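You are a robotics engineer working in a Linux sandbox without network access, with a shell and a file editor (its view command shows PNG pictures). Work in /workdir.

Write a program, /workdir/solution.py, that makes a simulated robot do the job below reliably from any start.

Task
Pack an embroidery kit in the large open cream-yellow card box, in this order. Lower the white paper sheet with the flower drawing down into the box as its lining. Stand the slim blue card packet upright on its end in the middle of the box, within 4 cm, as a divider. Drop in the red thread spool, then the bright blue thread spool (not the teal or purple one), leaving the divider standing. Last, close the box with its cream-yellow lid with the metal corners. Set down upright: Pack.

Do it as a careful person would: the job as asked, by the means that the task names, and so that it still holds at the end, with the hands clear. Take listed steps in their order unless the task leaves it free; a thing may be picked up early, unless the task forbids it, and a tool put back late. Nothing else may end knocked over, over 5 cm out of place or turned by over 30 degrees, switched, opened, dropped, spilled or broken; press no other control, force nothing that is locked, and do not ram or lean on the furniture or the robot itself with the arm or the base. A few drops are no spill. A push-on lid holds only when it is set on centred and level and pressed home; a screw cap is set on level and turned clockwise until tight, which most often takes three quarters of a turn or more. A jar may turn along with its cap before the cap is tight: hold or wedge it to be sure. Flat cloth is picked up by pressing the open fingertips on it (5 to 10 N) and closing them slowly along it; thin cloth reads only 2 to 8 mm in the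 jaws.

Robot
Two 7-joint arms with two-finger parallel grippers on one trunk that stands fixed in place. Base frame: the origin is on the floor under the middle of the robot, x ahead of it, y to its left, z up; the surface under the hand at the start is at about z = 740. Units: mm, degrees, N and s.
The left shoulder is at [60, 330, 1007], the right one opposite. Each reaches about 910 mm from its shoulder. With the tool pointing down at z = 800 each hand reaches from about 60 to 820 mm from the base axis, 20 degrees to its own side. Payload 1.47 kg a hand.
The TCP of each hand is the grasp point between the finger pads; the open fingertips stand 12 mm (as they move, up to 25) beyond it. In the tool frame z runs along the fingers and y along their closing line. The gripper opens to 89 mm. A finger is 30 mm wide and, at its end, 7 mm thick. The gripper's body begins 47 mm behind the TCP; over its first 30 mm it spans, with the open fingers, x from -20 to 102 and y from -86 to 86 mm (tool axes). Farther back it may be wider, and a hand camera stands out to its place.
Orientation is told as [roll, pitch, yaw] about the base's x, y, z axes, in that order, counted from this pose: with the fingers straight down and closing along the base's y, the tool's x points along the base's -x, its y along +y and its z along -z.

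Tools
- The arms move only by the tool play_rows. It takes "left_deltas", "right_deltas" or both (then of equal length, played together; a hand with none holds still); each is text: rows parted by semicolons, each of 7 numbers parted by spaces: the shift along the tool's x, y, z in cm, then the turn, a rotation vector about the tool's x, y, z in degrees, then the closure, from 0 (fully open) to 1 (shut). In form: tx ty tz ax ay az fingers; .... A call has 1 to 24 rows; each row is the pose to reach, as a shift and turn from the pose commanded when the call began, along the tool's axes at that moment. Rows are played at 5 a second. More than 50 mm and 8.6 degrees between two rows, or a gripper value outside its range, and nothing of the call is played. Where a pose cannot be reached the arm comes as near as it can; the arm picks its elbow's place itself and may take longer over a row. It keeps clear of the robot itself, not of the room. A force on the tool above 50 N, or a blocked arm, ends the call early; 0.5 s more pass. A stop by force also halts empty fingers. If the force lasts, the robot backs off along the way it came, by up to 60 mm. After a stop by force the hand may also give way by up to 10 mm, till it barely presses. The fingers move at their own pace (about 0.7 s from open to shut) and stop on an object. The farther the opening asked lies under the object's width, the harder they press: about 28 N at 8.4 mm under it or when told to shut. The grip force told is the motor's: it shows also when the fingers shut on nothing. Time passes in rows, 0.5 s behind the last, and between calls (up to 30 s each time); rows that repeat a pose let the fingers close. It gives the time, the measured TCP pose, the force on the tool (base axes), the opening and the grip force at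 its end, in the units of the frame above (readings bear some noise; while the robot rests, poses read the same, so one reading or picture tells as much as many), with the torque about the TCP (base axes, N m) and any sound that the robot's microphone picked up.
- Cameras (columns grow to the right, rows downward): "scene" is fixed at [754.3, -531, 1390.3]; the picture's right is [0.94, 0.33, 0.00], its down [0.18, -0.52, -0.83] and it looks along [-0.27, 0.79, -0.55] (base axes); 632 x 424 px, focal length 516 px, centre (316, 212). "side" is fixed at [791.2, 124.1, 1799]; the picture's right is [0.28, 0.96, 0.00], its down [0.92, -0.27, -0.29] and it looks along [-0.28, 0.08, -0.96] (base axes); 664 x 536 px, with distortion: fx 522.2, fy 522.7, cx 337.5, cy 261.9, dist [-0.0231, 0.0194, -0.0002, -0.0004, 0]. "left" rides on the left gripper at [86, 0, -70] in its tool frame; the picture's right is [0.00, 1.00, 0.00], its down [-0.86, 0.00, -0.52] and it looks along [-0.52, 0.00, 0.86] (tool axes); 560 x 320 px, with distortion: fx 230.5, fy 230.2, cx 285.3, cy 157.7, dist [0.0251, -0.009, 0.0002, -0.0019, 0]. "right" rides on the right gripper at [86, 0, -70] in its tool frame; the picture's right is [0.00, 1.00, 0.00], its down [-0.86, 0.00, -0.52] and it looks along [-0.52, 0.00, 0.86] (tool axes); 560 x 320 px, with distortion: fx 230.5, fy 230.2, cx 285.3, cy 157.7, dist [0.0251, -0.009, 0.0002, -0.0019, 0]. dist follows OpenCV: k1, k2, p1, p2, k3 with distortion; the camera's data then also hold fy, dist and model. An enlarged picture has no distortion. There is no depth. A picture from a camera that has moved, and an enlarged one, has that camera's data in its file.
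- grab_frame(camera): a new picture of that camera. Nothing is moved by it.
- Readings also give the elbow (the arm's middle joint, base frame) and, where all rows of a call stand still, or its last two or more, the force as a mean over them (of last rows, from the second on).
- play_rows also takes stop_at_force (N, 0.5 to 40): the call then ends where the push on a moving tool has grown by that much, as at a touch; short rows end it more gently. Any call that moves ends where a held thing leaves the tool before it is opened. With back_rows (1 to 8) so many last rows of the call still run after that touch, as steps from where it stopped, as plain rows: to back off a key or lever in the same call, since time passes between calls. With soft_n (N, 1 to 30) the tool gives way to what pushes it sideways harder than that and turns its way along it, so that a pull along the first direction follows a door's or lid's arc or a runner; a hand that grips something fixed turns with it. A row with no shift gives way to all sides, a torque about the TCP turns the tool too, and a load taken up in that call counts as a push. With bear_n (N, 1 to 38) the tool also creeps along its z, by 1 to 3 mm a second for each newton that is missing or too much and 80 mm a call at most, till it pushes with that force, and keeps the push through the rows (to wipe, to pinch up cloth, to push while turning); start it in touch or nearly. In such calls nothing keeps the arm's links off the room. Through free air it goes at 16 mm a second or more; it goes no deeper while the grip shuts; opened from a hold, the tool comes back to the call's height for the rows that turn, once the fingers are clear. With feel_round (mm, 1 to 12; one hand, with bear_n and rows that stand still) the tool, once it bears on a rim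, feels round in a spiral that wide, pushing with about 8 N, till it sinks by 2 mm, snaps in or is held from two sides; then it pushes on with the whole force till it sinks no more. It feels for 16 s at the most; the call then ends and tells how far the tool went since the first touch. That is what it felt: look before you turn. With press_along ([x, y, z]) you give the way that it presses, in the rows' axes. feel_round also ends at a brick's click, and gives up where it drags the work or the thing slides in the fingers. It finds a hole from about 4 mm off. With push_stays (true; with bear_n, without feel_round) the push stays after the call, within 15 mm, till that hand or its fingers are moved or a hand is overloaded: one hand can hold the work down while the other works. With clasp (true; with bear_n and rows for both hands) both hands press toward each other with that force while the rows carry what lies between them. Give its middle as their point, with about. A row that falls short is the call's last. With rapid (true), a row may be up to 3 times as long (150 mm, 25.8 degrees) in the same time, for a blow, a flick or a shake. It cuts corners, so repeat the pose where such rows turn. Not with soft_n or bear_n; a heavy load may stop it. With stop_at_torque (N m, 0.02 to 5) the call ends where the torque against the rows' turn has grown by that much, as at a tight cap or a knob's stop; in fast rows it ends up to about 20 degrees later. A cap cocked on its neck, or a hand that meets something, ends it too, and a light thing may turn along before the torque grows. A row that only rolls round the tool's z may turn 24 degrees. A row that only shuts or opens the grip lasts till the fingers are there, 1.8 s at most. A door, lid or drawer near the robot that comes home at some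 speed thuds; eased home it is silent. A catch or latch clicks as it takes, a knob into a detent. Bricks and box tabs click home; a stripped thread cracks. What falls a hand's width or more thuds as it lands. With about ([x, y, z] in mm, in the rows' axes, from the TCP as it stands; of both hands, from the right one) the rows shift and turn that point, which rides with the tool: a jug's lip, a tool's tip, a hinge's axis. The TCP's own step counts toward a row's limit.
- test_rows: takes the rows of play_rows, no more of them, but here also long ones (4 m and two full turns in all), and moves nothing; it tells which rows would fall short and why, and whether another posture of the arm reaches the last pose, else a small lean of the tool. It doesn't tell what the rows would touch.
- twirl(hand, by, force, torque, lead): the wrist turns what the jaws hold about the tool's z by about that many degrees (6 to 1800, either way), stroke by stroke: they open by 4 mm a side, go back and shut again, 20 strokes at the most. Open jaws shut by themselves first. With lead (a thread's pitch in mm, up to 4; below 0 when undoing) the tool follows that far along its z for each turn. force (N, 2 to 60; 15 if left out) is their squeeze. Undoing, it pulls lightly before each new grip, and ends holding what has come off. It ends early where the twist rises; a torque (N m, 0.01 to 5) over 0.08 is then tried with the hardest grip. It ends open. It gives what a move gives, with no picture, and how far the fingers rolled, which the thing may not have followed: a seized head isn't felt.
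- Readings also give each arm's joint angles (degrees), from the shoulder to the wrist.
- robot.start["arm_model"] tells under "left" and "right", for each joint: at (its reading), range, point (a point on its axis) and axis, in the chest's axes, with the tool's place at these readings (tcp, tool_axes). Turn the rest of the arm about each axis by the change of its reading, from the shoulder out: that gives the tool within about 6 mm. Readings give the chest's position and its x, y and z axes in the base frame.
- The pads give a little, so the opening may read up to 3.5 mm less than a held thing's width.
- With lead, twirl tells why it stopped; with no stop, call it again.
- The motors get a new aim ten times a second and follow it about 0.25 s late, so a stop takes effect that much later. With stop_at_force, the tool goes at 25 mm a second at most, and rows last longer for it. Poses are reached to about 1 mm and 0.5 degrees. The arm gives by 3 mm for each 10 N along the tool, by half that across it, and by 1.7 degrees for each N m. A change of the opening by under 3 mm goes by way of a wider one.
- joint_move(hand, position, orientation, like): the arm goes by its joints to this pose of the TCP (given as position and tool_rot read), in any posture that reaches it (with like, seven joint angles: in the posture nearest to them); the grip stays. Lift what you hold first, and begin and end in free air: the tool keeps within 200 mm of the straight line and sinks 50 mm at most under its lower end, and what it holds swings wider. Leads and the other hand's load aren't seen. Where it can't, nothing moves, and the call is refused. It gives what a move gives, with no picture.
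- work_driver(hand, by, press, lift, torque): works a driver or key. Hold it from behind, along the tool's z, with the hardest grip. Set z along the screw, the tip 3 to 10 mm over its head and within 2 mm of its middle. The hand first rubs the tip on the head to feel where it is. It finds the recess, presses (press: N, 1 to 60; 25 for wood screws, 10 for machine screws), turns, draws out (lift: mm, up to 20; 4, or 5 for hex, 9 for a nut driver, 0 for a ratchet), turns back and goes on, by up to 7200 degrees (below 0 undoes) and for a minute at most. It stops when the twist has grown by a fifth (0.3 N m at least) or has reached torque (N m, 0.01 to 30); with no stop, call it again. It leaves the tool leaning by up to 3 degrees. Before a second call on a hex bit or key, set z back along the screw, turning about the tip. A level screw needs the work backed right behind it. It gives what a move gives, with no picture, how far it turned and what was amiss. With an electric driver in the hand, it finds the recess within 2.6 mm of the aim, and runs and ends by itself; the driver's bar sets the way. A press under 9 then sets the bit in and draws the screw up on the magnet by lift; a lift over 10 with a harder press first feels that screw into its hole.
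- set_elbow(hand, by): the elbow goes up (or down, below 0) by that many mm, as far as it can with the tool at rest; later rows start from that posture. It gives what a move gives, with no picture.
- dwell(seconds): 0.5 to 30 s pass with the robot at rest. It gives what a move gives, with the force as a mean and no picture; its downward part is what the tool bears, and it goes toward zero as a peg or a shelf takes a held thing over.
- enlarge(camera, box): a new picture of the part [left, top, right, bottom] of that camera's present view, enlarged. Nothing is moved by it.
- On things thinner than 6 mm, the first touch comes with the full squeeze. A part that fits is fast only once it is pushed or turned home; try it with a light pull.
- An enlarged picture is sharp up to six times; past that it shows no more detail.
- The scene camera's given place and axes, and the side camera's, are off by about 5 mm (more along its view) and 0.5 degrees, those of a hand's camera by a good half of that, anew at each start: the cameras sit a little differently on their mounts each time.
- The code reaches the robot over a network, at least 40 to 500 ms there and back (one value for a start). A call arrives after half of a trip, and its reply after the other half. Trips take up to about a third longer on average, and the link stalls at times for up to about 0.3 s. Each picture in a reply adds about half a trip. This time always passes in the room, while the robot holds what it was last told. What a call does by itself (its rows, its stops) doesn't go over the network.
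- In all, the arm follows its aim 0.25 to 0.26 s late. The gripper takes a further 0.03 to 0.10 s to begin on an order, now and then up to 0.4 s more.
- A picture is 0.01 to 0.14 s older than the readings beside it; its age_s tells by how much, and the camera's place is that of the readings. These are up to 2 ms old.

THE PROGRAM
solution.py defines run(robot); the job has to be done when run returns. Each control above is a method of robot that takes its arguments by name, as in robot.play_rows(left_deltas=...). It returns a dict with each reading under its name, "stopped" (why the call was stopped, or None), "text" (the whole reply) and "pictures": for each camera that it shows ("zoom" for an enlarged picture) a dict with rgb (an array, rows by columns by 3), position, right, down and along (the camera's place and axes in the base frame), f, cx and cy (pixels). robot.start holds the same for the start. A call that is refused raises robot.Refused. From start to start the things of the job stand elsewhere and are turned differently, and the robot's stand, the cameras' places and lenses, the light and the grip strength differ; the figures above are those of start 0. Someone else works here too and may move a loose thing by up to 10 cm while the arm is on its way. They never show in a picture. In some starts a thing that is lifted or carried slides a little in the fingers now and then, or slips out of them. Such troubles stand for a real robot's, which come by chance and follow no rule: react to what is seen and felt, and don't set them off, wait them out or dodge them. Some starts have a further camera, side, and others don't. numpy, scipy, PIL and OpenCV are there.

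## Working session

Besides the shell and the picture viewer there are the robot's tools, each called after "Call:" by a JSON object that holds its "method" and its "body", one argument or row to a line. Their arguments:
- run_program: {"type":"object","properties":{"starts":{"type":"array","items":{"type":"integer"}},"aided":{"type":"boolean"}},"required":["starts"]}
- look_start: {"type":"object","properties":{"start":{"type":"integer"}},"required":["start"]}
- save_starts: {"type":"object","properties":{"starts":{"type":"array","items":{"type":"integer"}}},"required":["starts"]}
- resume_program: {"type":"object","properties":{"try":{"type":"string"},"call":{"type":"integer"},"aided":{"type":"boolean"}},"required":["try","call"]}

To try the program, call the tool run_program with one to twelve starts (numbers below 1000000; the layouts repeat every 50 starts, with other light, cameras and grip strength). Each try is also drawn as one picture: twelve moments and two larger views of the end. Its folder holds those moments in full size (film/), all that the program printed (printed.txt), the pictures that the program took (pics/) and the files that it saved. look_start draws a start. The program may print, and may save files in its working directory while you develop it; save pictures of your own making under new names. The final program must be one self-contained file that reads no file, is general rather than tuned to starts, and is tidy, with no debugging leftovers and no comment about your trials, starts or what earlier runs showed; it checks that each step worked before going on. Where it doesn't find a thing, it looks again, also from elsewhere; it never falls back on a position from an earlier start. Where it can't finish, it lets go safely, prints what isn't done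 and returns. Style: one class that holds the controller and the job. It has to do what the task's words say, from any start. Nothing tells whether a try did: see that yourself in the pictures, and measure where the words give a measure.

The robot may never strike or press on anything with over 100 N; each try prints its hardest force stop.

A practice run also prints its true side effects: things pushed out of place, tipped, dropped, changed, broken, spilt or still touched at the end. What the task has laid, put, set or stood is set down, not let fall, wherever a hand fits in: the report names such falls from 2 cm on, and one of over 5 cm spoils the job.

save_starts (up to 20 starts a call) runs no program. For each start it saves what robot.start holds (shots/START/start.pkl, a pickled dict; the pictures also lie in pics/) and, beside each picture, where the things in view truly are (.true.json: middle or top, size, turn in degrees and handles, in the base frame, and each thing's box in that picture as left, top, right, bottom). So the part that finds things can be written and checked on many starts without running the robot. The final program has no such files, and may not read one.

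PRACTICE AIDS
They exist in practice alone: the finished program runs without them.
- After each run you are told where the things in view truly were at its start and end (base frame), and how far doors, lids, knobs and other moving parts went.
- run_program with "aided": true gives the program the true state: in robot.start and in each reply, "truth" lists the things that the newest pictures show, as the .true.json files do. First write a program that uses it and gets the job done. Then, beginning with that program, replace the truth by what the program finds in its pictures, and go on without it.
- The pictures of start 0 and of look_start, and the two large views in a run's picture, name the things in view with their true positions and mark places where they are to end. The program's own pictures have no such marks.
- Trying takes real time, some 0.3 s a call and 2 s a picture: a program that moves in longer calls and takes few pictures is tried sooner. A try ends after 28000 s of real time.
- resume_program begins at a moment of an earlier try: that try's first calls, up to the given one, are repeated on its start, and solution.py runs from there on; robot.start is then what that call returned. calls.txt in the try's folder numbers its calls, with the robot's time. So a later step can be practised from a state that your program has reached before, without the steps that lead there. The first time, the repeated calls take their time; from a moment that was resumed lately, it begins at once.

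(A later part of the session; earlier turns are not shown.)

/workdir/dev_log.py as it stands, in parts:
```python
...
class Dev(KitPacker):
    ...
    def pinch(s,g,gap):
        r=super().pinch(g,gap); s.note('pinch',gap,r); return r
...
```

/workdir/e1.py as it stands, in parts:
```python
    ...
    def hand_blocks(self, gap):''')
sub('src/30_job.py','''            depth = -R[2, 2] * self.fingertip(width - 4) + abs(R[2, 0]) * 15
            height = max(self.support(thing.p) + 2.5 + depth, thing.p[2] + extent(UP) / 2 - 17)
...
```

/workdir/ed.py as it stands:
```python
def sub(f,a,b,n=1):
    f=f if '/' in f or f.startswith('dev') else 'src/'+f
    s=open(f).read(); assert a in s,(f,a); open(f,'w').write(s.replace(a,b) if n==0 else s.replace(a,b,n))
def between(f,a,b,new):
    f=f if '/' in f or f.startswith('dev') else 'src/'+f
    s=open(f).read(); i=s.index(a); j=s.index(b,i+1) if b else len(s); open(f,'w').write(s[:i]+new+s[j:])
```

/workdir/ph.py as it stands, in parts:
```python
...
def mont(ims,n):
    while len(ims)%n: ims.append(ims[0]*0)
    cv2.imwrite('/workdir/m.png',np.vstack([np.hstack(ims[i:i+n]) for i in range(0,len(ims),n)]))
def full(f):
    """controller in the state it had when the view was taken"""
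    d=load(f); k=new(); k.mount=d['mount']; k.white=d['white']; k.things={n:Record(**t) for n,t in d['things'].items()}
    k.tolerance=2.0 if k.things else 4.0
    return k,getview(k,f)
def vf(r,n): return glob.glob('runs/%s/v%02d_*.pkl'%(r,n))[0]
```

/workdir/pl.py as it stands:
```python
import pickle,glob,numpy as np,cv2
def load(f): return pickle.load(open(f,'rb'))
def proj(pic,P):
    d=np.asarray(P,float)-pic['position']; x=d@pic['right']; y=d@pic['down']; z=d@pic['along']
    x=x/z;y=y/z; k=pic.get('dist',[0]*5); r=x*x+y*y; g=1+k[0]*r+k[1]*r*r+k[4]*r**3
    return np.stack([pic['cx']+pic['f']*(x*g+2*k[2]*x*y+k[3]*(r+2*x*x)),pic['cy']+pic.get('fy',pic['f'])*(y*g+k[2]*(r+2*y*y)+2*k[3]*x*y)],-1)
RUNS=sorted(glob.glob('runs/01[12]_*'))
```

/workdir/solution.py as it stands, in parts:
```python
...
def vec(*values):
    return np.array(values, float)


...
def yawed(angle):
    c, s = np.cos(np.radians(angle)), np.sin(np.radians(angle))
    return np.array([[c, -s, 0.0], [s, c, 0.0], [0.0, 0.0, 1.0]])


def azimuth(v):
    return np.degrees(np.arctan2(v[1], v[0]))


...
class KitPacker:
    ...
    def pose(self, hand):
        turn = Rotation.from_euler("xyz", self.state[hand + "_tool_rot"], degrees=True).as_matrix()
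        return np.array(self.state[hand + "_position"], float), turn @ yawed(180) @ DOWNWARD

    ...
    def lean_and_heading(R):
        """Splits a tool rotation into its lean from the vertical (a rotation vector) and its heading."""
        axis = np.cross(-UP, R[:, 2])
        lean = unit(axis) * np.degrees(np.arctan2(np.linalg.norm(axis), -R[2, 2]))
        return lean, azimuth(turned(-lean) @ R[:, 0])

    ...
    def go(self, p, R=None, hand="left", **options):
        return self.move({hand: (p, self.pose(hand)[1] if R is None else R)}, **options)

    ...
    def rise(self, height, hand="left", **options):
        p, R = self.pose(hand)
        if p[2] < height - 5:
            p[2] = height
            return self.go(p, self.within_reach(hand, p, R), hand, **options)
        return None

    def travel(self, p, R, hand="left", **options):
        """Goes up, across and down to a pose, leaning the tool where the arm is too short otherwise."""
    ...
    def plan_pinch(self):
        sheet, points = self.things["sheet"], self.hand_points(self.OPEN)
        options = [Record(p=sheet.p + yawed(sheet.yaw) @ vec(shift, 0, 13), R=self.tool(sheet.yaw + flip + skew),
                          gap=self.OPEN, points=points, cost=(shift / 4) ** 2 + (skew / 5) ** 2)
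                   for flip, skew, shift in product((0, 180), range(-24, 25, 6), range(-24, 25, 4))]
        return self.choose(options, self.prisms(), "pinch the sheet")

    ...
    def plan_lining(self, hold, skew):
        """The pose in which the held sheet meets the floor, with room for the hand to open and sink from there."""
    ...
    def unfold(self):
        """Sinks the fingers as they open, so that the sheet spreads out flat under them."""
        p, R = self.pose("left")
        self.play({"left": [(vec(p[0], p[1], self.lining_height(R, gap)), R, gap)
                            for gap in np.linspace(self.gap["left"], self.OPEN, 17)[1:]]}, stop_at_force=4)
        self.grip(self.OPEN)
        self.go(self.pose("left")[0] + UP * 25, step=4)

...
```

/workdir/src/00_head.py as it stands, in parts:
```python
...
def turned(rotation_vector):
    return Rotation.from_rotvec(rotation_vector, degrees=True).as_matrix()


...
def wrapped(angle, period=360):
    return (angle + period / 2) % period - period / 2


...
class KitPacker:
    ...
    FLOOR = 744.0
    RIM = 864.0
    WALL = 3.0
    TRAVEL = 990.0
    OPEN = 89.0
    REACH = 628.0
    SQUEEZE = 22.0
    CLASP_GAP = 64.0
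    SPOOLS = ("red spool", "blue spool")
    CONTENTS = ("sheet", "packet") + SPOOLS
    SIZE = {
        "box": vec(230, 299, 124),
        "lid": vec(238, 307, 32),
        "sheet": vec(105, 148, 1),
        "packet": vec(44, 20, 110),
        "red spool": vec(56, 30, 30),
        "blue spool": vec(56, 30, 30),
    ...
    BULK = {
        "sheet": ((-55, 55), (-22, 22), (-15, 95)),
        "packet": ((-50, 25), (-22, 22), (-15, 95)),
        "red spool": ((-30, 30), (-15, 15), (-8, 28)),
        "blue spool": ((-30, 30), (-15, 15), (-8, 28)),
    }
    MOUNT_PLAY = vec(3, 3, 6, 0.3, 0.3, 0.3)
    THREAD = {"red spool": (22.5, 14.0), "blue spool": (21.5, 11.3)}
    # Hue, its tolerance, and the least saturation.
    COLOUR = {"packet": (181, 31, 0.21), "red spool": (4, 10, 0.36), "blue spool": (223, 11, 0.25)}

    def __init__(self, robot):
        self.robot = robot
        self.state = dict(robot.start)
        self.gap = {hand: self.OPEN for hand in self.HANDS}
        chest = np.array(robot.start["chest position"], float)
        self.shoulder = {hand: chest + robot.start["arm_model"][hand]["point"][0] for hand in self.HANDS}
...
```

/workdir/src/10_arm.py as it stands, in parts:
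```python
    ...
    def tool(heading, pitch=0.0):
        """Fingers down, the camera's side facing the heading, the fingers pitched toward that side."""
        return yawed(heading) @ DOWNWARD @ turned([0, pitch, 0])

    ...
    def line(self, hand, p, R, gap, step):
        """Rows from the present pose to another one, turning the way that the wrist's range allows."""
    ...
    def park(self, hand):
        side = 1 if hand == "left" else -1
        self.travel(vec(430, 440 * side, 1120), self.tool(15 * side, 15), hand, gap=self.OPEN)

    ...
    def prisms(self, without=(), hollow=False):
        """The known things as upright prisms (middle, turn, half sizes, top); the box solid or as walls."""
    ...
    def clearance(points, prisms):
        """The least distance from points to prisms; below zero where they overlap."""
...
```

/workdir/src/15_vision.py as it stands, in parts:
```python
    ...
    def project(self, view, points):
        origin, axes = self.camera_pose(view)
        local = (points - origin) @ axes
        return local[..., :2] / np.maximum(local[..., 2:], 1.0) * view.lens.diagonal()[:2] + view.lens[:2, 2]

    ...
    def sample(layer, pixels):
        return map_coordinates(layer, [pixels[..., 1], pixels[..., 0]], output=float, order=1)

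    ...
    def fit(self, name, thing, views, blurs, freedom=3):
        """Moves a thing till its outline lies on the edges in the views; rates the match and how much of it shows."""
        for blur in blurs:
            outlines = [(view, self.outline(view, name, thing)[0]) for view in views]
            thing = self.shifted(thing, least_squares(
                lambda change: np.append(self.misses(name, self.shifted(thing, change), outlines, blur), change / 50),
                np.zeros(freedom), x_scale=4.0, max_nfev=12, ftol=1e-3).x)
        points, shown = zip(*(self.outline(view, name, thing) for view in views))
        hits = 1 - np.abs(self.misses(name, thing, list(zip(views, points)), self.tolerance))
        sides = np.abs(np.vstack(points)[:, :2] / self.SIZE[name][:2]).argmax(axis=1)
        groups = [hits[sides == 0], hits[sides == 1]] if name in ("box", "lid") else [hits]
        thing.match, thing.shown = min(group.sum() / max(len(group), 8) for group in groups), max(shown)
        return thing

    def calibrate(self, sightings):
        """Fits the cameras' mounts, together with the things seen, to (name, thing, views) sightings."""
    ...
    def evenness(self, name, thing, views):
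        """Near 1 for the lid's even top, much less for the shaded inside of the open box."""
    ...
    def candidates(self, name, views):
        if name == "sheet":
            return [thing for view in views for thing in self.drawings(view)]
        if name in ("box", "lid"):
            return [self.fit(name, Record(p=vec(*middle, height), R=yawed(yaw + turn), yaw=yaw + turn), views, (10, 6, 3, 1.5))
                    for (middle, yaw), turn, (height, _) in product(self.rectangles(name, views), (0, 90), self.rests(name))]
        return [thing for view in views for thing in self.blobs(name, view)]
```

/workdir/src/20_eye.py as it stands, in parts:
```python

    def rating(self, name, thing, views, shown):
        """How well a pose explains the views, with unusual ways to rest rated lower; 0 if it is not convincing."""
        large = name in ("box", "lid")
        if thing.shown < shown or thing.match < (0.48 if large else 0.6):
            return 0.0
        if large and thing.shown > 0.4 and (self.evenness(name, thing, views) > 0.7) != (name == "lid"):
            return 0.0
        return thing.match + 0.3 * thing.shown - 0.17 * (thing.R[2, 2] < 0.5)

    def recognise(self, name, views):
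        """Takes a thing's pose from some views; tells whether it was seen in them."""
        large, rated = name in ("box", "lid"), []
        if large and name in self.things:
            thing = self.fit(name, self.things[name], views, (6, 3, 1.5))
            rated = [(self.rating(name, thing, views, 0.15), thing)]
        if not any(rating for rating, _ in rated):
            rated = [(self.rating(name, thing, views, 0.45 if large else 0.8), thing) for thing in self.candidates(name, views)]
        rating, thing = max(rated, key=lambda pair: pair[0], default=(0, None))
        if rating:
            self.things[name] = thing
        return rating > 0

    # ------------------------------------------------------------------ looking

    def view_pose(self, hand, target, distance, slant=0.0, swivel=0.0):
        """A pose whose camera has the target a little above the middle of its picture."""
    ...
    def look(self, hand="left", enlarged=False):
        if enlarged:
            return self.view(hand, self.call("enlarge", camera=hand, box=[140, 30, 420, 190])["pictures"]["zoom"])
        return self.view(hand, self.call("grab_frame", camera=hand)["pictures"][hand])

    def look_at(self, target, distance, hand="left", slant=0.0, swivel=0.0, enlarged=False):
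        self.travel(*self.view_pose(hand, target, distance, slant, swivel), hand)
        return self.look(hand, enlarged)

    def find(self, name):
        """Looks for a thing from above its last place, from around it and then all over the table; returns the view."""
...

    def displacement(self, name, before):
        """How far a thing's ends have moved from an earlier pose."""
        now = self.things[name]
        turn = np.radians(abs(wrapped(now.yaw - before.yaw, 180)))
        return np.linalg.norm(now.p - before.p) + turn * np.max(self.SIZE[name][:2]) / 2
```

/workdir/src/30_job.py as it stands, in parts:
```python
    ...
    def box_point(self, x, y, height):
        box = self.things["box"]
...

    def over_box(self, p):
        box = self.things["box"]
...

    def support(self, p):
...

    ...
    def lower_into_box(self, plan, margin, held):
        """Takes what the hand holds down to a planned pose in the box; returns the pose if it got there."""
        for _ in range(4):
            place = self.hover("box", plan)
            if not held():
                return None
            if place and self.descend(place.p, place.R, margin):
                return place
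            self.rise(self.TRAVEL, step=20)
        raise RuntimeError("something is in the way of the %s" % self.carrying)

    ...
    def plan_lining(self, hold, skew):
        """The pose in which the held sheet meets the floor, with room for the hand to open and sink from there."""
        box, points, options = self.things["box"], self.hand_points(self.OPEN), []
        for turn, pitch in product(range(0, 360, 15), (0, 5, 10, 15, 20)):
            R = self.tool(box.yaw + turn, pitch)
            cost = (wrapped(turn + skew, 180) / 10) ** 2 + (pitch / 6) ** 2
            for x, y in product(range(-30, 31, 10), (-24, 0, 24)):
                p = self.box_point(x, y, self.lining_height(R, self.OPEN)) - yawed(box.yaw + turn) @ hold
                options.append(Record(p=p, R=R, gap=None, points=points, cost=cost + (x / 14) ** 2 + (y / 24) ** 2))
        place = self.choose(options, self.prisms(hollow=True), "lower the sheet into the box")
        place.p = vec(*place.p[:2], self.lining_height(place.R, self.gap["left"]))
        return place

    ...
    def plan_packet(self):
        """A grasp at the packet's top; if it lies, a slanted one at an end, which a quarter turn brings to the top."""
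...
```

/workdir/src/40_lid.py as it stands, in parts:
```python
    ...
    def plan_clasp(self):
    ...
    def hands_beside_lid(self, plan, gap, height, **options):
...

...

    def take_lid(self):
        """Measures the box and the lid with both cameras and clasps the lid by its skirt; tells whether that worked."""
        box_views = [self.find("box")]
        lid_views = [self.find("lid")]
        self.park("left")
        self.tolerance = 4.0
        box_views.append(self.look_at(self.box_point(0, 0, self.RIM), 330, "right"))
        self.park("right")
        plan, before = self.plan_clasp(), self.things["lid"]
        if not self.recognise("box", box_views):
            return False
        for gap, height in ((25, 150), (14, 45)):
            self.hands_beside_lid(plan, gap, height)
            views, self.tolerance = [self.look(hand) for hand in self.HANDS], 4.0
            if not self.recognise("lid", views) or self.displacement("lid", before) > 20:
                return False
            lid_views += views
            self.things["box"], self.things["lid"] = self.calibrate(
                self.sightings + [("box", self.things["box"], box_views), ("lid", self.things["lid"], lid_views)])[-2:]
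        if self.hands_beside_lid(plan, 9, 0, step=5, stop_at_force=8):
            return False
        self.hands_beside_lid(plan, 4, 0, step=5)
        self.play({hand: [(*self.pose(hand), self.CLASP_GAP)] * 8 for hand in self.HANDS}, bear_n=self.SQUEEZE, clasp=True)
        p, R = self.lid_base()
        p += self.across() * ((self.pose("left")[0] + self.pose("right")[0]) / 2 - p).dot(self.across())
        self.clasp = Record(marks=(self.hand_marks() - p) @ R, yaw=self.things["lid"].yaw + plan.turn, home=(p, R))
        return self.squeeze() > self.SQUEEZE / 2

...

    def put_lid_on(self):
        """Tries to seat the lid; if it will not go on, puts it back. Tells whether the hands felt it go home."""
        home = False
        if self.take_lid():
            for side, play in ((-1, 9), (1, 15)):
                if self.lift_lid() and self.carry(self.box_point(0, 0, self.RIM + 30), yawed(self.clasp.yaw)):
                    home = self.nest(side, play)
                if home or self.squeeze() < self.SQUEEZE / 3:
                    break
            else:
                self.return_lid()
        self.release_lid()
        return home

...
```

View /workdir/runs/033_start32/film.png

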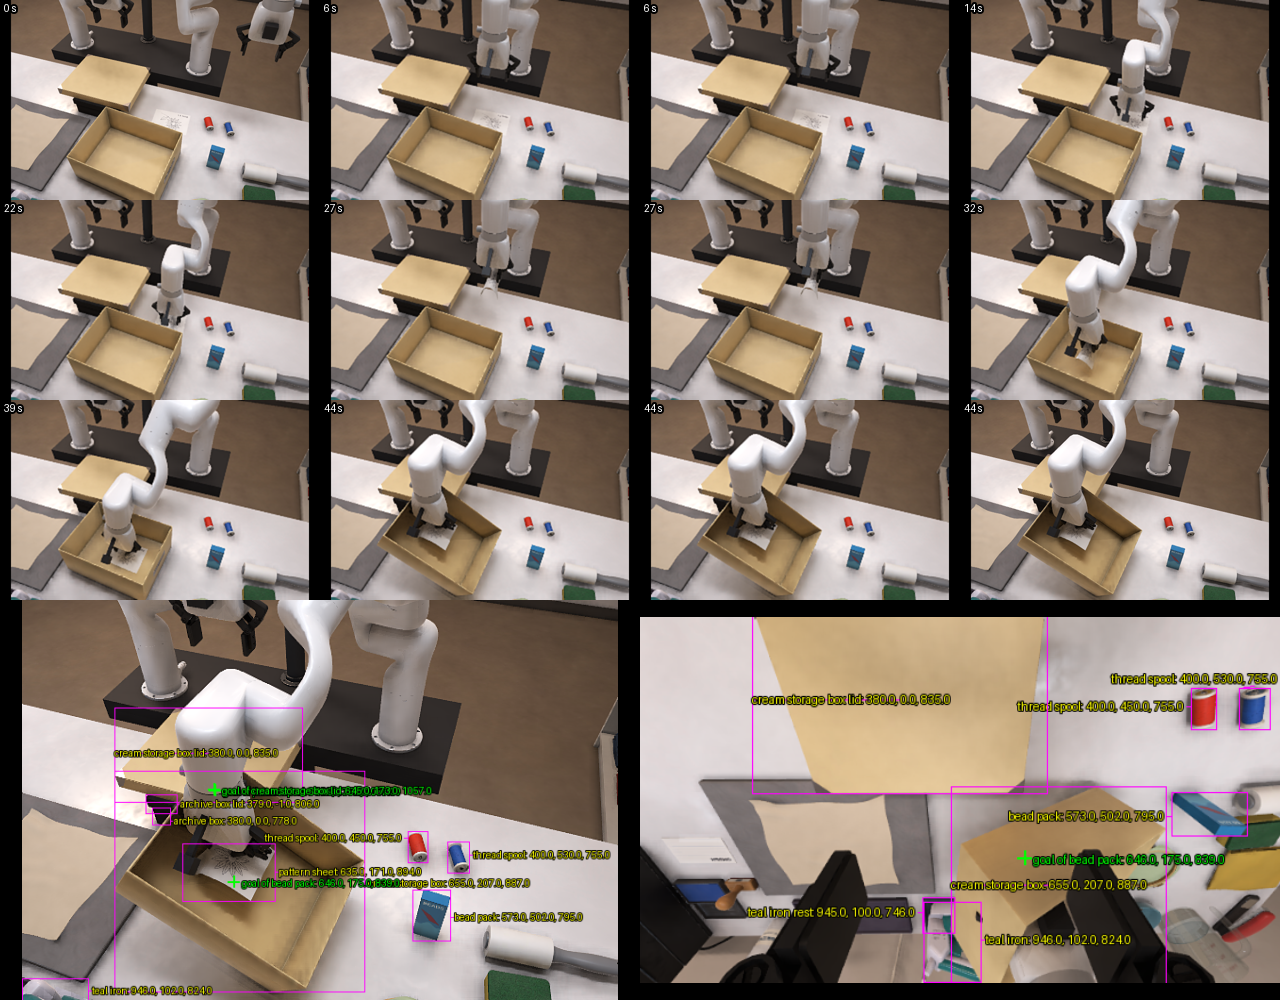

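```bash
cd /workdir && for r in runs/02[2-9]_* runs/030_* runs/032_*; do [ -f $r/log.txt ] || continue; l=$(grep -h "plan lower" $r/log.txt | head -1 | sed -E 's/.*lean ([0-9]+).*/\1/'); [ -z "$l" ] && continue; b=$(awk '/plan lower/{f=1} /lined|plan x/{exit} f&&/TRUE box/{print}' $r/log.txt | wc -l); m=$(awk '/plan lower/{f=1} /lined|plan x/{exit} f&&/TRUE sheet/{print}' $r/log.txt | tail -1 | sed -E 's/.*\[ *([0-9.]+) +([0-9.]+) +([0-9.]+) *\].*tilt ([0-9.]+)/\3\/\4/'); echo -n "${r:5}:L$l,box$b,$m  "; done | sed 's/_start/_/g; s/\.\//\//g; s/\.0 / /g'
```

```text
025_10:L10,box0,744/11  025_11:L5,box0,744/8  025_12:L5,box1,744/19  025_13:L5,box0,744/9  025_15:L5,box1,744/17  025_16:L5,box0,744/10  025_17:L5,box0,740/18  025_18:L5,box1,740/58  025_3:L5,box0,744/9  025_4:L5,box0,744/12  025_6:L5,box0,744/7  025_8:L5,box0,744/16  027_1:L5,box0,744/15  027_17:L5,box0,744/18  027_18:L5,box0,748/20  027_7:L5,box0,744/10  029_1:L5,box0,744/13  029_17:L5,box0,744/8  029_18:L5,box0,744/9  029_7:L5,box0,744/11  030_18:L5,box0,744/10  030_19:L5,box0,744/7  030_21:L5,box0,744/11  030_22:L5,box0,744/8  030_24:L5,box0,744/6  030_25:L5,box0,744/7  030_26:L5,box0,744/8  030_27:L5,box0,744/10  030_28:L5,box0,744/7  030_29:L5,box0,744/7  030_31:L5,box0,745/5  030_32:L0,box1,748/30  032_1:L5,box0,744/9  032_18:L5,box0,744/10  032_21:L5,box0,744/13  032_28:L5,box0,744/12  032_32:L0,box0,744/9  032_7:L5,box0,740/11  
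```

```bash
cd /workdir && cat > x7.py <<'EOF'

def run(robot):
    d=Dev(robot); np.set_printoptions(precision=0,suppress=True,linewidth=200)
    d.things=dict(d.truth); d.tolerance=2
    d.look=lambda *a,**k:None; d.drawings=lambda v:[]
    out=[]; b0=d.truth['box']; want=PITCH(b0)
    choose=d.choose
    d.choose=lambda o,pr,what:choose([x for x in o if 'lower' not in what or abs(np.linalg.norm(d.lean_and_heading(x.R)[0])-want)<1],pr,what)
    def rep(tag):
        t=d.raw['sheet']; p,R=d.pose('left'); C=np.array(t['corners']); c=(C-p)@R; y=np.sort(c[:,1]); z=np.sort(C[:,2]-744)
        out.append('%s z%d top%d y%d/%d'%(tag,z[0],t['top_z']-744,y[:2].mean(),y[2:].mean()))
    g=d.plan_pinch()
    d.travel(vec(*g.p[:2],900),g.R,gap=89); d.pinch(g,56); d.carrying='sheet'
    sheet, heading = d.things["sheet"], azimuth(g.R[:, 0]); hold = (sheet.p - g.p) @ yawed(heading) * vec(1, 1, 0)
    pl=d.plan_lining(hold,sheet.yaw-heading); R=pl.R
    d.travel(vec(*pl.p[:2],990),R,step=25); d.go(vec(*pl.p[:2],850),R,step=20); d.go(pl.p,R,step=5); rep('in')
    d.unfold(); rep('up'); d.carrying=None; d.rise(900); rep('end')
    print('pitch',want,' | '.join(out),'| box %d'%np.linalg.norm(d.truth['box'].p-b0.p))
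PITCH=lambda b:10 if abs(b.p[1]-222)<2 else 0
EOF
cat src/*.py dev_log.py x7.py > solution.py
```

```text
(no output)
```

Call:
{"method": "run_program", "body": {
  "starts": [32,82,132,28,33,36,37],
  "aided": true
}}

```text
start 32: the program ran to its end; ended at 44 s after 17 calls; force stops 0; side effects: none; picture: runs/034_start32/film.png
truly, at the start (base frame, mm): pattern sheet middle [430.0, 300.0, 740.0]; cream storage box middle [661.0, 222.0, 802.0], turned 175.0 degrees; bead pack middle [573.0, 502.0, 795.0], turned -92.0 degrees; cream storage box top [661.0, 222.0, 744.0], turned 175.0 degrees; thread spool middle [400.0, 450.0, 755.0], turned -105.0 degrees; thread spool middle [400.0, 530.0, 755.0], turned -105.0 degrees; cream storage box lid middle [380.0, 0.0, 835.0], turned 0.0 degrees; archive box lid middle [380.0, 0.0, 806.0], turned 0.0 degrees; archive box middle [380.0, 0.0, 778.0], turned 0.0 degrees; lint roller middle [560.0, 710.0, 766.0], turned -85.0 degrees
truly, at the end (base frame, mm): pattern sheet middle [667.0, 222.0, 746.0]; cream storage box middle [661.0, 222.0, 802.0], turned 175.0 degrees; bead pack middle [573.0, 502.0, 795.0], turned -92.0 degrees; cream storage box top [661.0, 222.0, 744.0], turned 175.0 degrees; thread spool middle [400.0, 450.0, 755.0], turned -105.0 degrees; thread spool middle [400.0, 530.0, 755.0], turned -105.0 degrees; cream storage box lid middle [380.0, 0.0, 835.0], turned 0.0 degrees; bobbin middle [875.0, 355.0, 746.0], turned -90.0 degrees; thread spool middle [920.0, 300.0, 768.0], turned -90.0 degrees; bobbin middle [865.0, 400.0, 746.0], turned -90.0 degrees; archive box lid middle [380.0, 0.0, 806.0], turned 0.0 degrees; teal iron dial middle [946.0, 102.0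, 830.0], turned to 0.0 degrees (shut 0.0, open 270.0); teal iron middle [946.0, 102.0, 824.0], turned 82.0 degrees; thread spool middle [940.0, 355.0, 768.0], turned -90.0 degrees; embroidery hoop middle [773.0, 502.0, 744.0], turned 40.0 degrees; teal iron rest middle [945.0, 100.0, 746.0], turned -90.0 degrees
truly, parts that move: teal iron dial turns from 0 (shut) to 270 (open) degrees: 0 at the start, 0 to 0 on the way, 0 at the end
pitch 10 in z0 top69 y-26/25 | up z0 top9 y-74/72 | end z0 top9 y-74/72 | box 0

start 82: the program ran to its end; ended at 44 s after 17 calls; force stops 0; side effects: none; picture: runs/034_start82/film.png
truly, at the start (base frame, mm): pattern sheet middle [430.0, 300.0, 740.0]; cream storage box middle [661.0, 222.0, 802.0], turned 175.0 degrees; bead pack middle [573.0, 502.0, 795.0], turned -92.0 degrees; cream storage box top [661.0, 222.0, 744.0], turned 175.0 degrees; thread spool middle [400.0, 450.0, 755.0], turned -105.0 degrees; thread spool middle [400.0, 530.0, 755.0], turned -105.0 degrees; cream storage box lid middle [380.0, 0.0, 835.0], turned 0.0 degrees; archive box lid middle [380.0, 0.0, 806.0], turned 0.0 degrees; archive box middle [380.0, 0.0, 778.0], turned 0.0 degrees; lint roller middle [560.0, 710.0, 766.0], turned -85.0 degrees
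truly, at the end (base frame, mm): pattern sheet middle [664.0, 220.0, 746.0]; cream storage box middle [661.0, 222.0, 802.0], turned 175.0 degrees; bead pack middle [573.0, 502.0, 795.0], turned -92.0 degrees; cream storage box top [661.0, 222.0, 744.0], turned 175.0 degrees; thread spool middle [400.0, 450.0, 755.0], turned -105.0 degrees; thread spool middle [400.0, 530.0, 755.0], turned -105.0 degrees; cream storage box lid middle [380.0, 0.0, 835.0], turned 0.0 degrees; archive box lid middle [380.0, 0.0, 806.0], turned 0.0 degrees; bobbin middle [875.0, 355.0, 746.0], turned -90.0 degrees; thread spool middle [920.0, 300.0, 768.0], turned -90.0 degrees; bobbin middle [865.0, 400.0, 746.0], turned -90.0 degrees; teal iron dial middle [946.0, 102.0, 830.0], turned to 0.0 degrees (shut 0.0, open 270.0); teal iron middle [946.0, 102.0, 824.0], turned 82.0 degrees; archive box middle [380.0, 0.0, 778.0], turned 0.0 degrees; embroidery hoop middle [773.0, 502.0, 744.0], turned 40.0 degrees; thread spool middle [940.0, 355.0, 768.0], turned -90.0 degrees
truly, parts that move: teal iron dial turns from 0 (shut) to 270 (open) degrees: 0 at the start, 0 to 0 on the way, 0 at the end
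pitch 10 in z0 top70 y-26/27 | up z0 top10 y-71/75 | end z0 top10 y-71/76 | box 0

start 132: the program ran to its end; ended at 42 s after 17 calls; force stops 0; side effects: none; picture: runs/034_start132/film.png
truly, at the start (base frame, mm): pattern sheet middle [430.0, 300.0, 740.0]; cream storage box middle [661.0, 222.0, 802.0], turned 175.0 degrees; bead pack middle [573.0, 502.0, 795.0], turned -92.0 degrees; cream storage box top [661.0, 222.0, 744.0], turned 175.0 degrees; thread spool middle [400.0, 450.0, 755.0], turned -105.0 degrees; thread spool middle [400.0, 530.0, 755.0], turned -105.0 degrees; cream storage box lid middle [380.0, 0.0, 835.0], turned 0.0 degrees; archive box lid middle [380.0, 0.0, 806.0], turned 0.0 degrees; lint roller middle [560.0, 710.0, 766.0], turned -85.0 degrees; archive box middle [380.0, 0.0, 778.0], turned 0.0 degrees; sponge middle [650.0, 660.0, 756.0]
truly, at the end (base frame, mm): pattern sheet middle [665.0, 221.0, 746.0]; cream storage box middle [661.0, 222.0, 802.0], turned 175.0 degrees; bead pack middle [573.0, 502.0, 795.0], turned -92.0 degrees; cream storage box top [661.0, 222.0, 744.0], turned 175.0 degrees; thread spool middle [400.0, 450.0, 755.0], turned -105.0 degrees; thread spool middle [400.0, 530.0, 755.0], turned -105.0 degrees; cream storage box lid middle [380.0, 0.0, 835.0], turned 0.0 degrees; bobbin middle [875.0, 355.0, 746.0], turned -90.0 degrees; thread spool middle [920.0, 300.0, 768.0], turned -90.0 degrees; bobbin middle [865.0, 400.0, 746.0], turned -90.0 degrees; teal iron dial middle [946.0, 102.0, 830.0], turned to 0.0 degrees (shut 0.0, open 270.0); teal iron middle [946.0, 102.0, 824.0], turned 82.0 degrees; thread spool middle [940.0, 355.0, 768.0], turned -90.0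 degrees; embroidery hoop middle [773.0, 502.0, 744.0], turned 40.0 degrees; teal iron rest middle [945.0, 100.0, 746.0], turned -90.0 degrees; thread spool middle [925.0, 410.0, 768.0], turned -90.0 degrees
truly, parts that move: teal iron dial turns from 0 (shut) to 270 (open) degrees: 0 at the start, 0 to 0 on the way, 0 at the end
pitch 10 in z0 top69 y-25/24 | up z0 top10 y-72/74 | end z0 top10 y-72/74 | box 0

start 28: the program ran to its end; ended at 41 s after 17 calls; force stops 0; side effects: none; picture: runs/034_start28/film.png
truly, at the start (base frame, mm): pattern sheet middle [380.0, 250.0, 740.0]; cream storage box middle [640.0, 170.0, 802.0], turned 0.0 degrees; bead pack middle [269.0, 490.0, 795.0], turned -36.0 degrees; cream storage box top [640.0, 170.0, 744.0], turned 0.0 degrees; thread spool middle [350.0, 400.0, 755.0], turned -105.0 degrees; thread spool middle [350.0, 480.0, 755.0], turned -105.0 degrees; cream storage box lid middle [330.0, -50.0, 835.0], turned 0.0 degrees; archive box lid middle [330.0, -50.0, 806.0], turned 0.0 degrees; lint roller middle [510.0, 660.0, 766.0], turned -85.0 degrees; sponge middle [600.0, 610.0, 756.0]; archive box middle [330.0, -50.0, 778.0], turned 0.0 degrees
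truly, at the end (base frame, mm): pattern sheet middle [622.0, 172.0, 746.0]; cream storage box middle [640.0, 170.0, 802.0], turned 0.0 degrees; bead pack middle [269.0, 490.0, 795.0], turned -36.0 degrees; cream storage box top [640.0, 170.0, 744.0], turned 0.0 degrees; thread spool middle [350.0, 400.0, 755.0], turned -105.0 degrees; thread spool middle [350.0, 480.0, 755.0], turned -105.0 degrees; cream storage box lid middle [330.0, -50.0, 835.0], turned 0.0 degrees; bobbin middle [825.0, 305.0, 746.0], turned -90.0 degrees; thread spool middle [870.0, 250.0, 768.0], turned -90.0 degrees; bobbin middle [815.0, 350.0, 746.0], turned -90.0 degrees; teal iron dial middle [896.0, 52.0, 830.0], turned to 0.0 degrees (shut 0.0, open 270.0); teal iron middle [896.0, 52.0, 824.0], turned 82.0 degrees; thread spool middle [890.0, 305.0, 768.0], turned -90.0 degrees; embroidery hoop middle [723.0, 453.0, 744.0], turned 40.0 degrees; teal iron rest middle [895.0, 50.0, 746.0], turned -90.0 degrees; thread spool middle [875.0, 360.0, 768.0], turned -90.0 degrees
truly, parts that move: teal iron dial turns from 0 (shut) to 270 (open) degrees: 0 at the start, 0 to 0 on the way, 0 at the end
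pitch 0 in z0 top69 y-27/26 | up z0 top7 y-74/72 | end z0 top7 y-74/72 | box 0

start 33: the program ran to its end; ended at 43 s after 17 calls; force stops 0; side effects: none; picture: runs/034_start33/film.png
truly, at the start (base frame, mm): pattern sheet middle [430.0, 250.0, 740.0]; cream storage box middle [690.0, 121.0, 802.0], turned -97.0 degrees; bead pack middle [601.0, 440.0, 795.0], turned 35.0 degrees; cream storage box top [690.0, 121.0, 744.0], turned -97.0 degrees; thread spool middle [400.0, 400.0, 755.0], turned -105.0 degrees; thread spool middle [400.0, 480.0, 755.0], turned -105.0 degrees; cream storage box lid middle [380.0, -50.0, 835.0], turned 0.0 degrees; archive box lid middle [380.0, -50.0, 806.0], turned 0.0 degrees; archive box middle [380.0, -50.0, 778.0], turned 0.0 degrees
truly, at the end (base frame, mm): pattern sheet middle [686.0, 141.0, 746.0]; cream storage box middle [690.0, 120.0, 802.0], turned -97.0 degrees; bead pack middle [601.0, 440.0, 795.0], turned 35.0 degrees; cream storage box top [690.0, 120.0, 744.0], turned -97.0 degrees; thread spool middle [400.0, 400.0, 755.0], turned -105.0 degrees; thread spool middle [400.0, 480.0, 755.0], turned -105.0 degrees; cream storage box lid middle [380.0, -50.0, 835.0], turned 0.0 degrees; teal iron dial middle [946.0, 52.0, 830.0], turned to 0.0 degrees (shut 0.0, open 270.0); archive box lid middle [380.0, -50.0, 806.0], turned 0.0 degrees; thread spool middle [920.0, 250.0, 768.0], turned -90.0 degrees; teal iron middle [946.0, 52.0, 824.0], turned 82.0 degrees; bobbin middle [875.0, 305.0, 746.0], turned -90.0 degrees; teal iron rest middle [945.0, 50.0, 746.0], turned -90.0 degrees; bobbin middle [865.0, 350.0, 746.0], turned -90.0 degrees; thread spool middle [940.0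, 305.0, 768.0], turned -90.0 degrees; archive box middle [380.0, -50.0, 778.0], turned 0.0 degrees
truly, parts that move: teal iron dial turns from 0 (shut) to 270 (open) degrees: 0 at the start, 0 to 0 on the way, 0 at the end
pitch 0 in z0 top68 y-23/27 | up z13 top60 y-56/57 | end z0 top7 y-62/84 | box 1

start 36: the program ran to its end; ended at 43 s after 17 calls; force stops 0; side effects: none; picture: runs/034_start36/film.png
truly, at the start (base frame, mm): pattern sheet middle [480.0, 250.0, 740.0]; cream storage box middle [722.0, 145.0, 802.0], turned 179.0 degrees; bead pack middle [542.0, 538.0, 795.0], turned -124.0 degrees; cream storage box top [722.0, 145.0, 744.0], turned 179.0 degrees; thread spool middle [450.0, 400.0, 755.0], turned -105.0 degrees; thread spool middle [450.0, 480.0, 755.0], turned -105.0 degrees; cream storage box lid middle [430.0, -50.0, 835.0], turned 0.0 degrees; archive box lid middle [430.0, -50.0, 806.0], turned 0.0 degrees; archive box middle [430.0, -50.0, 778.0], turned 0.0 degrees
truly, at the end (base frame, mm): pattern sheet middle [700.0, 151.0, 749.0]; cream storage box middle [722.0, 145.0, 802.0], turned 179.0 degrees; bead pack middle [542.0, 538.0, 795.0], turned -124.0 degrees; cream storage box top [722.0, 145.0, 744.0], turned 179.0 degrees; thread spool middle [450.0, 400.0, 755.0], turned -105.0 degrees; thread spool middle [450.0, 480.0, 755.0], turned -105.0 degrees; cream storage box lid middle [430.0, -50.0, 835.0], turned 0.0 degrees; bobbin middle [925.0, 305.0, 746.0], turned -90.0 degrees; thread spool middle [970.0, 250.0, 768.0], turned -90.0 degrees; teal iron dial middle [996.0, 52.0, 830.0], turned to 0.0 degrees (shut 0.0, open 270.0); teal iron middle [996.0, 52.0, 824.0], turned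 82.0 degrees; bobbin middle [915.0, 350.0, 746.0], turned -90.0 degrees; teal iron rest middle [995.0, 50.0, 746.0], turned -90.0 degrees; archive box lid middle [430.0, -50.0, 806.0], turned 0.0 degrees; thread spool middle [990.0, 305.0, 768.0], turned -90.0 degrees; embroidery hoop middle [823.0, 452.0, 744.0], turned 40.0 degrees
truly, parts that move: teal iron dial turns from 0 (shut) to 270 (open) degrees: 0 at the start, 0 to 0 on the way, 0 at the end
pitch 0 in z0 top75 y-45/36 | up z0 top17 y-76/68 | end z0 top17 y-76/68 | box 0

start 37: the program ran to its end; ended at 42 s after 17 calls; force stops 0; side effects: none; picture: runs/034_start37/film.png
truly, at the start (base frame, mm): pattern sheet middle [380.0, 300.0, 740.0]; cream storage box middle [655.0, 189.0, 802.0], turned 166.0 degrees; bead pack middle [533.0, 474.0, 795.0], turned 121.0 degrees; cream storage box top [655.0, 189.0, 744.0], turned 166.0 degrees; thread spool middle [350.0, 450.0, 755.0], turned -105.0 degrees; thread spool middle [350.0, 530.0, 755.0], turned -105.0 degrees; cream storage box lid middle [330.0, 0.0, 835.0], turned 0.0 degrees; archive box lid middle [330.0, 0.0, 806.0], turned 0.0 degrees; archive box middle [330.0, 0.0, 778.0], turned 0.0 degrees; lint roller middle [510.0, 710.0, 766.0], turned -85.0 degrees
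truly, at the end (base frame, mm): pattern sheet middle [659.0, 185.0, 747.0]; cream storage box middle [655.0, 189.0, 802.0], turned 166.0 degrees; bead pack middle [533.0, 474.0, 795.0], turned 121.0 degrees; cream storage box top [655.0, 189.0, 744.0], turned 166.0 degrees; thread spool middle [350.0, 450.0, 755.0], turned -105.0 degrees; thread spool middle [350.0, 530.0, 755.0], turned -105.0 degrees; cream storage box lid middle [330.0, 0.0, 835.0], turned 0.0 degrees; teal iron dial middle [896.0, 102.0, 830.0], turned to 0.0 degrees (shut 0.0, open 270.0); thread spool middle [870.0, 300.0, 768.0], turned -90.0 degrees; bobbin middle [825.0, 355.0, 746.0], turned -90.0 degrees; teal iron middle [896.0, 102.0, 824.0], turned 82.0 degrees; bobbin middle [815.0, 400.0, 746.0], turned -90.0 degrees; teal iron rest middle [895.0, 100.0, 746.0], turned -90.0 degrees; archive box lid middle [330.0, 0.0, 806.0], turned 0.0 degrees; thread spool middle [890.0, 355.0, 768.0], turned -90.0 degrees; thread spool middle [875.0, 410.0, 768.0], turned -90.0 degrees
truly, parts that move: teal iron dial turns from 0 (shut) to 270 (open) degrees: 0 at the start, 0 to 0 on the way, 0 at the end
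pitch 0 in z1 top61 y-41/64 | up z0 top12 y-69/75 | end z0 top12 y-70/73 | box 0
```

```bash
cd /workdir && cat > e2.py <<'EOF'
from ed import *
sub('30_job.py','''        """The pose in which the held sheet meets the floor, with room for the hand to open and sink from there."""''',
'''        """The pose in which the held sheet meets the floor, corners first, with room for the hand to open and sink."""''')
sub('30_job.py','product(range(0, 360, 15), (0, 5, 10, 15, 20)):\n            R = self.tool(box.yaw + turn, pitch)\n            cost = (wrapped(turn + skew, 180) / 10) ** 2 + (pitch / 6) ** 2',
 'product(range(0, 360, 15), (7, 11, 15, 20)):\n            R = self.tool(box.yaw + turn, pitch)\n            cost = (wrapped(turn + skew, 180) / 10) ** 2 + ((pitch - 7) / 5) ** 2')
between('20_eye.py','    def rating(','    # ---','''    def rating(self, name, thing, views, shown):
        """How well a pose explains the views, with unusual ways to rest rated lower; 0 if it is not convincing."""
        if thing.shown < shown or thing.match < self.CONVINCING[name]:
            return 0.0
        if name in self.LARGE and thing.shown > 0.4 and (self.evenness(name, thing, views) > 0.7) != (name == "lid"):
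            return 0.0
        return thing.match + 0.3 * thing.shown - 0.17 * (thing.R[2, 2] < 0.5)

    def follow(self, name, views):
        """The rating and the pose that come of fitting a thing from its last pose; a part of its outline will do."""
        thing = self.fit(name, self.things[name], views, (6, 3, 1.5))
        return self.rating(name, thing, views, 0.15 if name in self.LARGE else 0.55), thing

    def recognise(self, name, views):
        """Takes a thing's pose from some views; tells whether it was seen in them."""
        rated = [self.follow(name, views) if name in self.things and name != "sheet" else (0.0, None)]
        if name not in self.LARGE or not rated[0][0]:
            rated += [(self.rating(name, thing, views, 0.45 if name in self.LARGE else 0.8), thing)
                      for thing in self.candidates(name, views)]
        rating, thing = max(rated, key=lambda pair: pair[0])
        if rating:
            self.things[name] = thing
        return rating > 0

''')
sub('00_head.py','''    SPOOLS = (''','''    LARGE = ("box", "lid")
    SPOOLS = (''')
sub('00_head.py','''    # Hue, its''','''    # The least match of an outline (for the sheet, of its drawing) that counts as seeing the thing.
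    CONVINCING = {"box": 0.48, "lid": 0.48, "sheet": 0.6, "packet": 0.67, "red spool": 0.67, "blue spool": 0.67}
    # Hue, its''')
sub('15_vision.py','name in ("box", "lid")','name in self.LARGE',0)
sub('20_eye.py','name in ("box", "lid")','name in self.LARGE',0)
between('40_lid.py','    def take_lid(','        if self.hands_beside_lid(plan, 9','''    def take_lid(self, wary):
        """Measures the box and the lid with both cameras and clasps the lid by its skirt; tells whether that worked.

        When wary, it goes on only if a look from just above shows the lid where it was.
        """
        views = {name: [self.find(name)] for name in self.LARGE}
        self.park("left")
        self.tolerance = 4.0
        later = {"box": [self.look_at(self.box_point(0, 0, self.RIM), 330, "right")]}
        self.park("right")
        plan = self.plan_clasp()
        self.hands_beside_lid(plan, 25, 150)
        later["lid"] = [self.look(hand) for hand in self.HANDS]
        for name in self.LARGE:
            views[name] += [view for view in later[name] if self.confirms(name, view)]
        if wary and len(views["lid"]) == 1:
            return False
        self.things["box"], self.things["lid"] = self.calibrate(
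            self.sightings + [(name, self.things[name], views[name]) for name in self.LARGE])[-2:]
        self.hands_beside_lid(plan, 14, 45)
''')
sub('40_lid.py','def put_lid_on(self):','def put_lid_on(self, wary):')
sub('40_lid.py','if self.take_lid():','if self.take_lid(wary):')
sub('40_lid.py','''        for _ in range(4):
            home = self.put_lid_on()''','''        for attempt in range(5):
            home = self.put_lid_on(wary=attempt == 0)''')
between('20_eye.py','    def displacement(',None,'''    def displacement(self, name, pose):
        """How far a thing's ends are from where they would be in another pose."""
        thing = self.things[name]
        turn = np.radians(abs(wrapped(thing.yaw - pose.yaw, 180)))
        return np.linalg.norm(thing.p - pose.p) + turn * np.max(self.SIZE[name][:2]) / 2

    def confirms(self, name, view):
        """Whether a view shows a thing where it is thought to be."""
        rating, pose = self.follow(name, [view])
        return rating > 0 and self.displacement(name, pose) < 20
''')
EOF
python e2.py && cat > q5.py <<'EOF'
from ph import *
import re
for r in sorted(glob.glob('runs/025_*')+glob.glob('runs/030_*')):
    fs=sorted(glob.glob(r+'/v*_right.pkl'))
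    if not fs: continue
    n=int(re.search(r'/v(\d+)_',fs[0]).group(1)); out=[]
    for name,m in (('box',n),('lid',n+1),('lid',n+2)):
        k,v=full(vf(r[5:],m)); k.tolerance=4.0
        rt,t=k.follow(name,[v]); out.append('%s %s m%.2f s%.2f d%.0f %s'%(name,v.camera[0],t.match,t.shown,k.displacement(name,t),'ok' if k.confirms(name,v) else 'NO'))
    print(r[5:],' | '.join(out))
EOF
python q5.py
```

```text
025_start10 box r m0.73 s0.96 d2 ok | lid l m0.84 s0.35 d2 ok | lid r m0.80 s0.36 d2 ok
025_start11 box r m0.86 s0.91 d4 ok | lid l m0.75 s0.35 d2 ok | lid r m0.67 s0.33 d5 ok
025_start12 box r m0.83 s0.93 d9 ok | lid l m0.80 s0.35 d1 ok | lid r m0.93 s0.37 d8 ok
025_start13 box r m0.84 s0.93 d3 ok | lid l m0.90 s0.32 d2 ok | lid r m0.94 s0.32 d5 ok
025_start15 box r m0.72 s0.93 d5 ok | lid l m0.79 s0.34 d3 ok | lid r m0.80 s0.35 d6 ok
025_start16 box r m0.90 s0.89 d9 ok | lid l m0.77 s0.32 d2 ok | lid r m0.79 s0.28 d8 ok
025_start17 box r m0.73 s0.91 d4 ok | lid l m0.80 s0.31 d3 ok | lid r m0.92 s0.32 d5 ok
025_start3 box r m0.90 s0.91 d1 ok | lid l m0.87 s0.32 d1 ok | lid r m0.70 s0.30 d2 ok
025_start4 box r m0.92 s0.92 d1 ok | lid l m0.81 s0.35 d1 ok | lid r m0.65 s0.37 d2 ok
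025_start6 box r m0.76 s0.90 d4 ok | lid l m0.90 s0.32 d1 ok | lid r m0.59 s0.32 d7 ok
025_start8 box r m0.65 s0.88 d5 ok | lid l m0.91 s0.27 d2 ok | lid r m0.98 s0.27 d5 ok
030_start18 box r m0.84 s0.90 d2 ok | lid l m0.88 s0.38 d3 ok | lid r m0.70 s0.35 d6 ok
030_start19 box r m0.77 s0.90 d5 ok | lid l m0.85 s0.33 d3 ok | lid r m0.78 s0.33 d3 ok
030_start21 box r m0.87 s0.93 d6 ok | lid l m0.88 s0.35 d3 ok | lid r m0.74 s0.37 d6 ok
030_start22 box r m0.68 s0.88 d6 ok | lid l m0.65 s0.32 d1 ok | lid r m0.00 s0.31 d8 NO
030_start24 box r m0.77 s0.93 d4 ok | lid l m0.76 s0.35 d3 ok | lid r m0.93 s0.36 d3 ok
030_start25 box r m0.74 s0.89 d2 ok | lid l m0.86 s0.38 d1 ok | lid r m0.19 s0.38 d5 NO
030_start26 box r m0.89 s0.93 d3 ok | lid l m0.73 s0.34 d2 ok | lid r m0.80 s0.35 d3 ok
030_start27 box r m0.77 s0.93 d5 ok | lid l m0.68 s0.33 d5 ok | lid r m0.60 s0.31 d7 ok
030_start29 box r m0.75 s0.95 d3 ok | lid l m0.75 s0.35 d1 ok | lid r m0.89 s0.37 d3 ok
030_start31 box r m0.64 s0.91 d2 ok | lid l m0.92 s0.34 d4 ok | lid r m0.50 s0.34 d3 ok
030_start32 box r m0.90 s0.91 d1 ok | lid l m0.81 s0.32 d2 ok | lid r m0.70 s0.31 d1 ok
```

```bash
cd /workdir && python - <<'EOF'
from ed import *
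sub('40_lid.py','''        if wary and len(views["lid"]) == 1:''','''        if wary and min(map(len, views.values())) == 1:''')
sub('40_lid.py','When wary, it goes on only if a look from just above shows the lid where it was.','When wary, it goes on only if a second look shows both where they were.')
EOF
cat > q6.py <<'EOF'
from ph import *
from multiprocessing import Pool
def one(f):
    out=[]
    for name in ('packet','red spool','blue spool'):
        k,v=full(f)
        if name not in k.things or k.carrying==name or v.camera!='left': continue
        T=v.truth[name]; px=k.project(v,T.p); inview=k.sample(v.free,px[None])[0]>0.99
        ok=k.recognise(name,[v]); t=k.things[name]
        e=np.linalg.norm(t.p-T.p)
        out.append((name,v.tag,ok,inview,e,t.match if ok else 0,t.shown if ok else 0))
    return out
if __name__=='__main__':
    fs=sorted(glob.glob('runs/030_*/v*_left.pkl'))
    R=sum(Pool(8).map(one,fs),[])
    print(len(R),'seen',sum(r[2] for r in R),'in view',sum(r[3] for r in R))
    for r in R:
        if r[2] and r[4]>8: print(r[0],r[1],'err %.0f m%.2f s%.2f'%r[4:])
    print([ (r[1],r[2]) for r in R if r[0]=='packet' and r[1].startswith('28/') and r[3]])
EOF
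nproc; time python q6.py
```

```text
2
816 seen 442 in view 531
packet 21/v24_x_left err 55 m0.68 s1.00
packet 24/v23_x_left err 16 m0.85 s0.66
packet 26/v23_x_left err 39 m0.88 s0.59
packet 27/v21_x_left err 34 m0.72 s0.71
blue spool 31/v22_x_left err 17 m0.73 s1.00
[('28/v14_x_left', np.True_), ('28/v17_x_left', np.True_), ('28/v18_x_left', False), ('28/v21_x_left', np.True_), ('28/v23_x_left', np.True_), ('28/v24_x_left', np.True_), ('28/v26_x_left', np.True_), ('28/v27_x_left', np.True_), ('28/v28_x_left', False), ('28/v29_x_left', False), ('28/v30_x_left', False), ('28/v31_x_left', np.True_), ('28/v32_x_left', np.True_), ('28/v33_x_left', False), ('28/v34_x_left', False), ('28/v35_x_left', False), ('28/v36_x_left', np.True_), ('28/v37_x_left', np.True_), ('28/v38_x_left', False), ('28/v39_x_left', False), ('28/v40_x_left', np.True_)]
real	4m41.914s
user	8m53.854s
sys	0m6.942s
```

```bash
cd /workdir && cat > q7.py <<'EOF'
from ph import *
import matplotlib; matplotlib.use('Agg'); import matplotlib.pyplot as plt
rng=np.random.default_rng(0)
fig,ax=plt.subplots(2,2,figsize=(14,11)); ax=ax.ravel()
for a,r in zip(ax,('030_start28','030_start18','030_start26','030_start25')):
    k,v=full(vf(r,8)); k.things={n:v.truth[n] for n in v.truth}; k.spare_place=np.r_[k.things['lid'].p[:2]+[50,300],740]; box=k.things['box']; n=[0,0,0,0]
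    for i in range(170):
        p=box.p+vec(rng.uniform(-330,130),rng.uniform(-150,330),0); yaw=rng.uniform(0,180); inside=k.over_box(p); p[2]=k.support(p)+10
        t=Record(p=p,R=yawed(yaw)@turned([90,0,0]),yaw=yaw); C=p+np.array(list(product((-22,0,22),[0],(-55,-27,0,27,55))))@t.R.T
        if k.clearance(C,k.prisms(('packet',),inside))<0: continue
        k.things['packet']=t
        try: g=k.plan_packet(); c='g' if g.room>8 else 'y'; n[2*inside]+=1
        except RuntimeError: c='r'; n[2*inside+1]+=1
        e=np.array([p-50*t.R[:,2],p+50*t.R[:,2]]); a.plot(-e[:,1],e[:,0],c)
    for nm in ('box','lid','red spool','blue spool'):
        b=k.things[nm]; C=b.p+(np.array([[1,1,0],[1,-1,0],[-1,-1,0],[-1,1,0],[1,1,0]])*k.SIZE[nm]/2)@b.R.T; a.plot(-C[:,1],C[:,0],'k')
    a.set_aspect('equal'); a.set_title('%s outside ok/no %d/%d inside %d/%d'%(r,*n))
plt.tight_layout(); plt.savefig('m.png',dpi=80)
EOF
python -c "import matplotlib" && time python q7.py
```

```text
Traceback (most recent call last):
  File "<string>", line 1, in <module>
    import matplotlib
ModuleNotFoundError: No module named 'matplotlib'
```

```bash
cd /workdir && cat > q7.py <<'EOF'
from ph import *
from multiprocessing import Pool
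def one(r):
    rng=np.random.default_rng(0); im=np.full((520,640,3),255,np.uint8)
    k,v=full(vf(r,8)); k.things={n:v.truth[n] for n in v.truth}; k.spare_place=np.r_[k.things['lid'].p[:2]+[50,300],740]; box=k.things['box']; n=[0,0,0,0]
    px=lambda q:(int(420-(q[1]-box.p[1])),int(170-(q[0]-box.p[0])))
    for i in range(260):
        p=box.p+vec(rng.uniform(-330,130),rng.uniform(-150,330),0); yaw=rng.uniform(0,180); inside=k.over_box(p); p[2]=k.support(p)+10
        t=Record(p=p,R=yawed(yaw)@turned([90,0,0]),yaw=yaw); C=p+np.array(list(product((-22,0,22),[0],(-55,-27,0,27,55))))@t.R.T
        if k.clearance(C,k.prisms(('packet',),inside))<0: continue
        k.things['packet']=t
        try: g=k.plan_packet(); c=(0,160,0) if g.room>8 else (0,200,220); n[2*inside]+=1
        except RuntimeError: c=(0,0,255); n[2*inside+1]+=1
        cv2.line(im,px(p-50*t.R[:,2]),px(p+50*t.R[:,2]),c,1,cv2.LINE_AA)
    for nm in ('box','lid','red spool','blue spool'):
        b=k.things[nm]; C=b.p+(np.array([[1,1,0],[1,-1,0],[-1,-1,0],[-1,1,0]])*k.SIZE[nm]/2)@b.R.T; cv2.polylines(im,[np.array([px(q) for q in C])],True,(0,0,0),2)
    cv2.putText(im,'%s outside ok/no %d/%d inside %d/%d'%(r,*n),(4,14),0,0.5,(0,0,0),1); return im
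if __name__=='__main__': mont(Pool(2).map(one,('030_start28','030_start18','030_start26','030_start25')),2)
EOF
time python q7.py
```

```text
real	4m10.784s
user	8m5.005s
sys	0m0.396s
```

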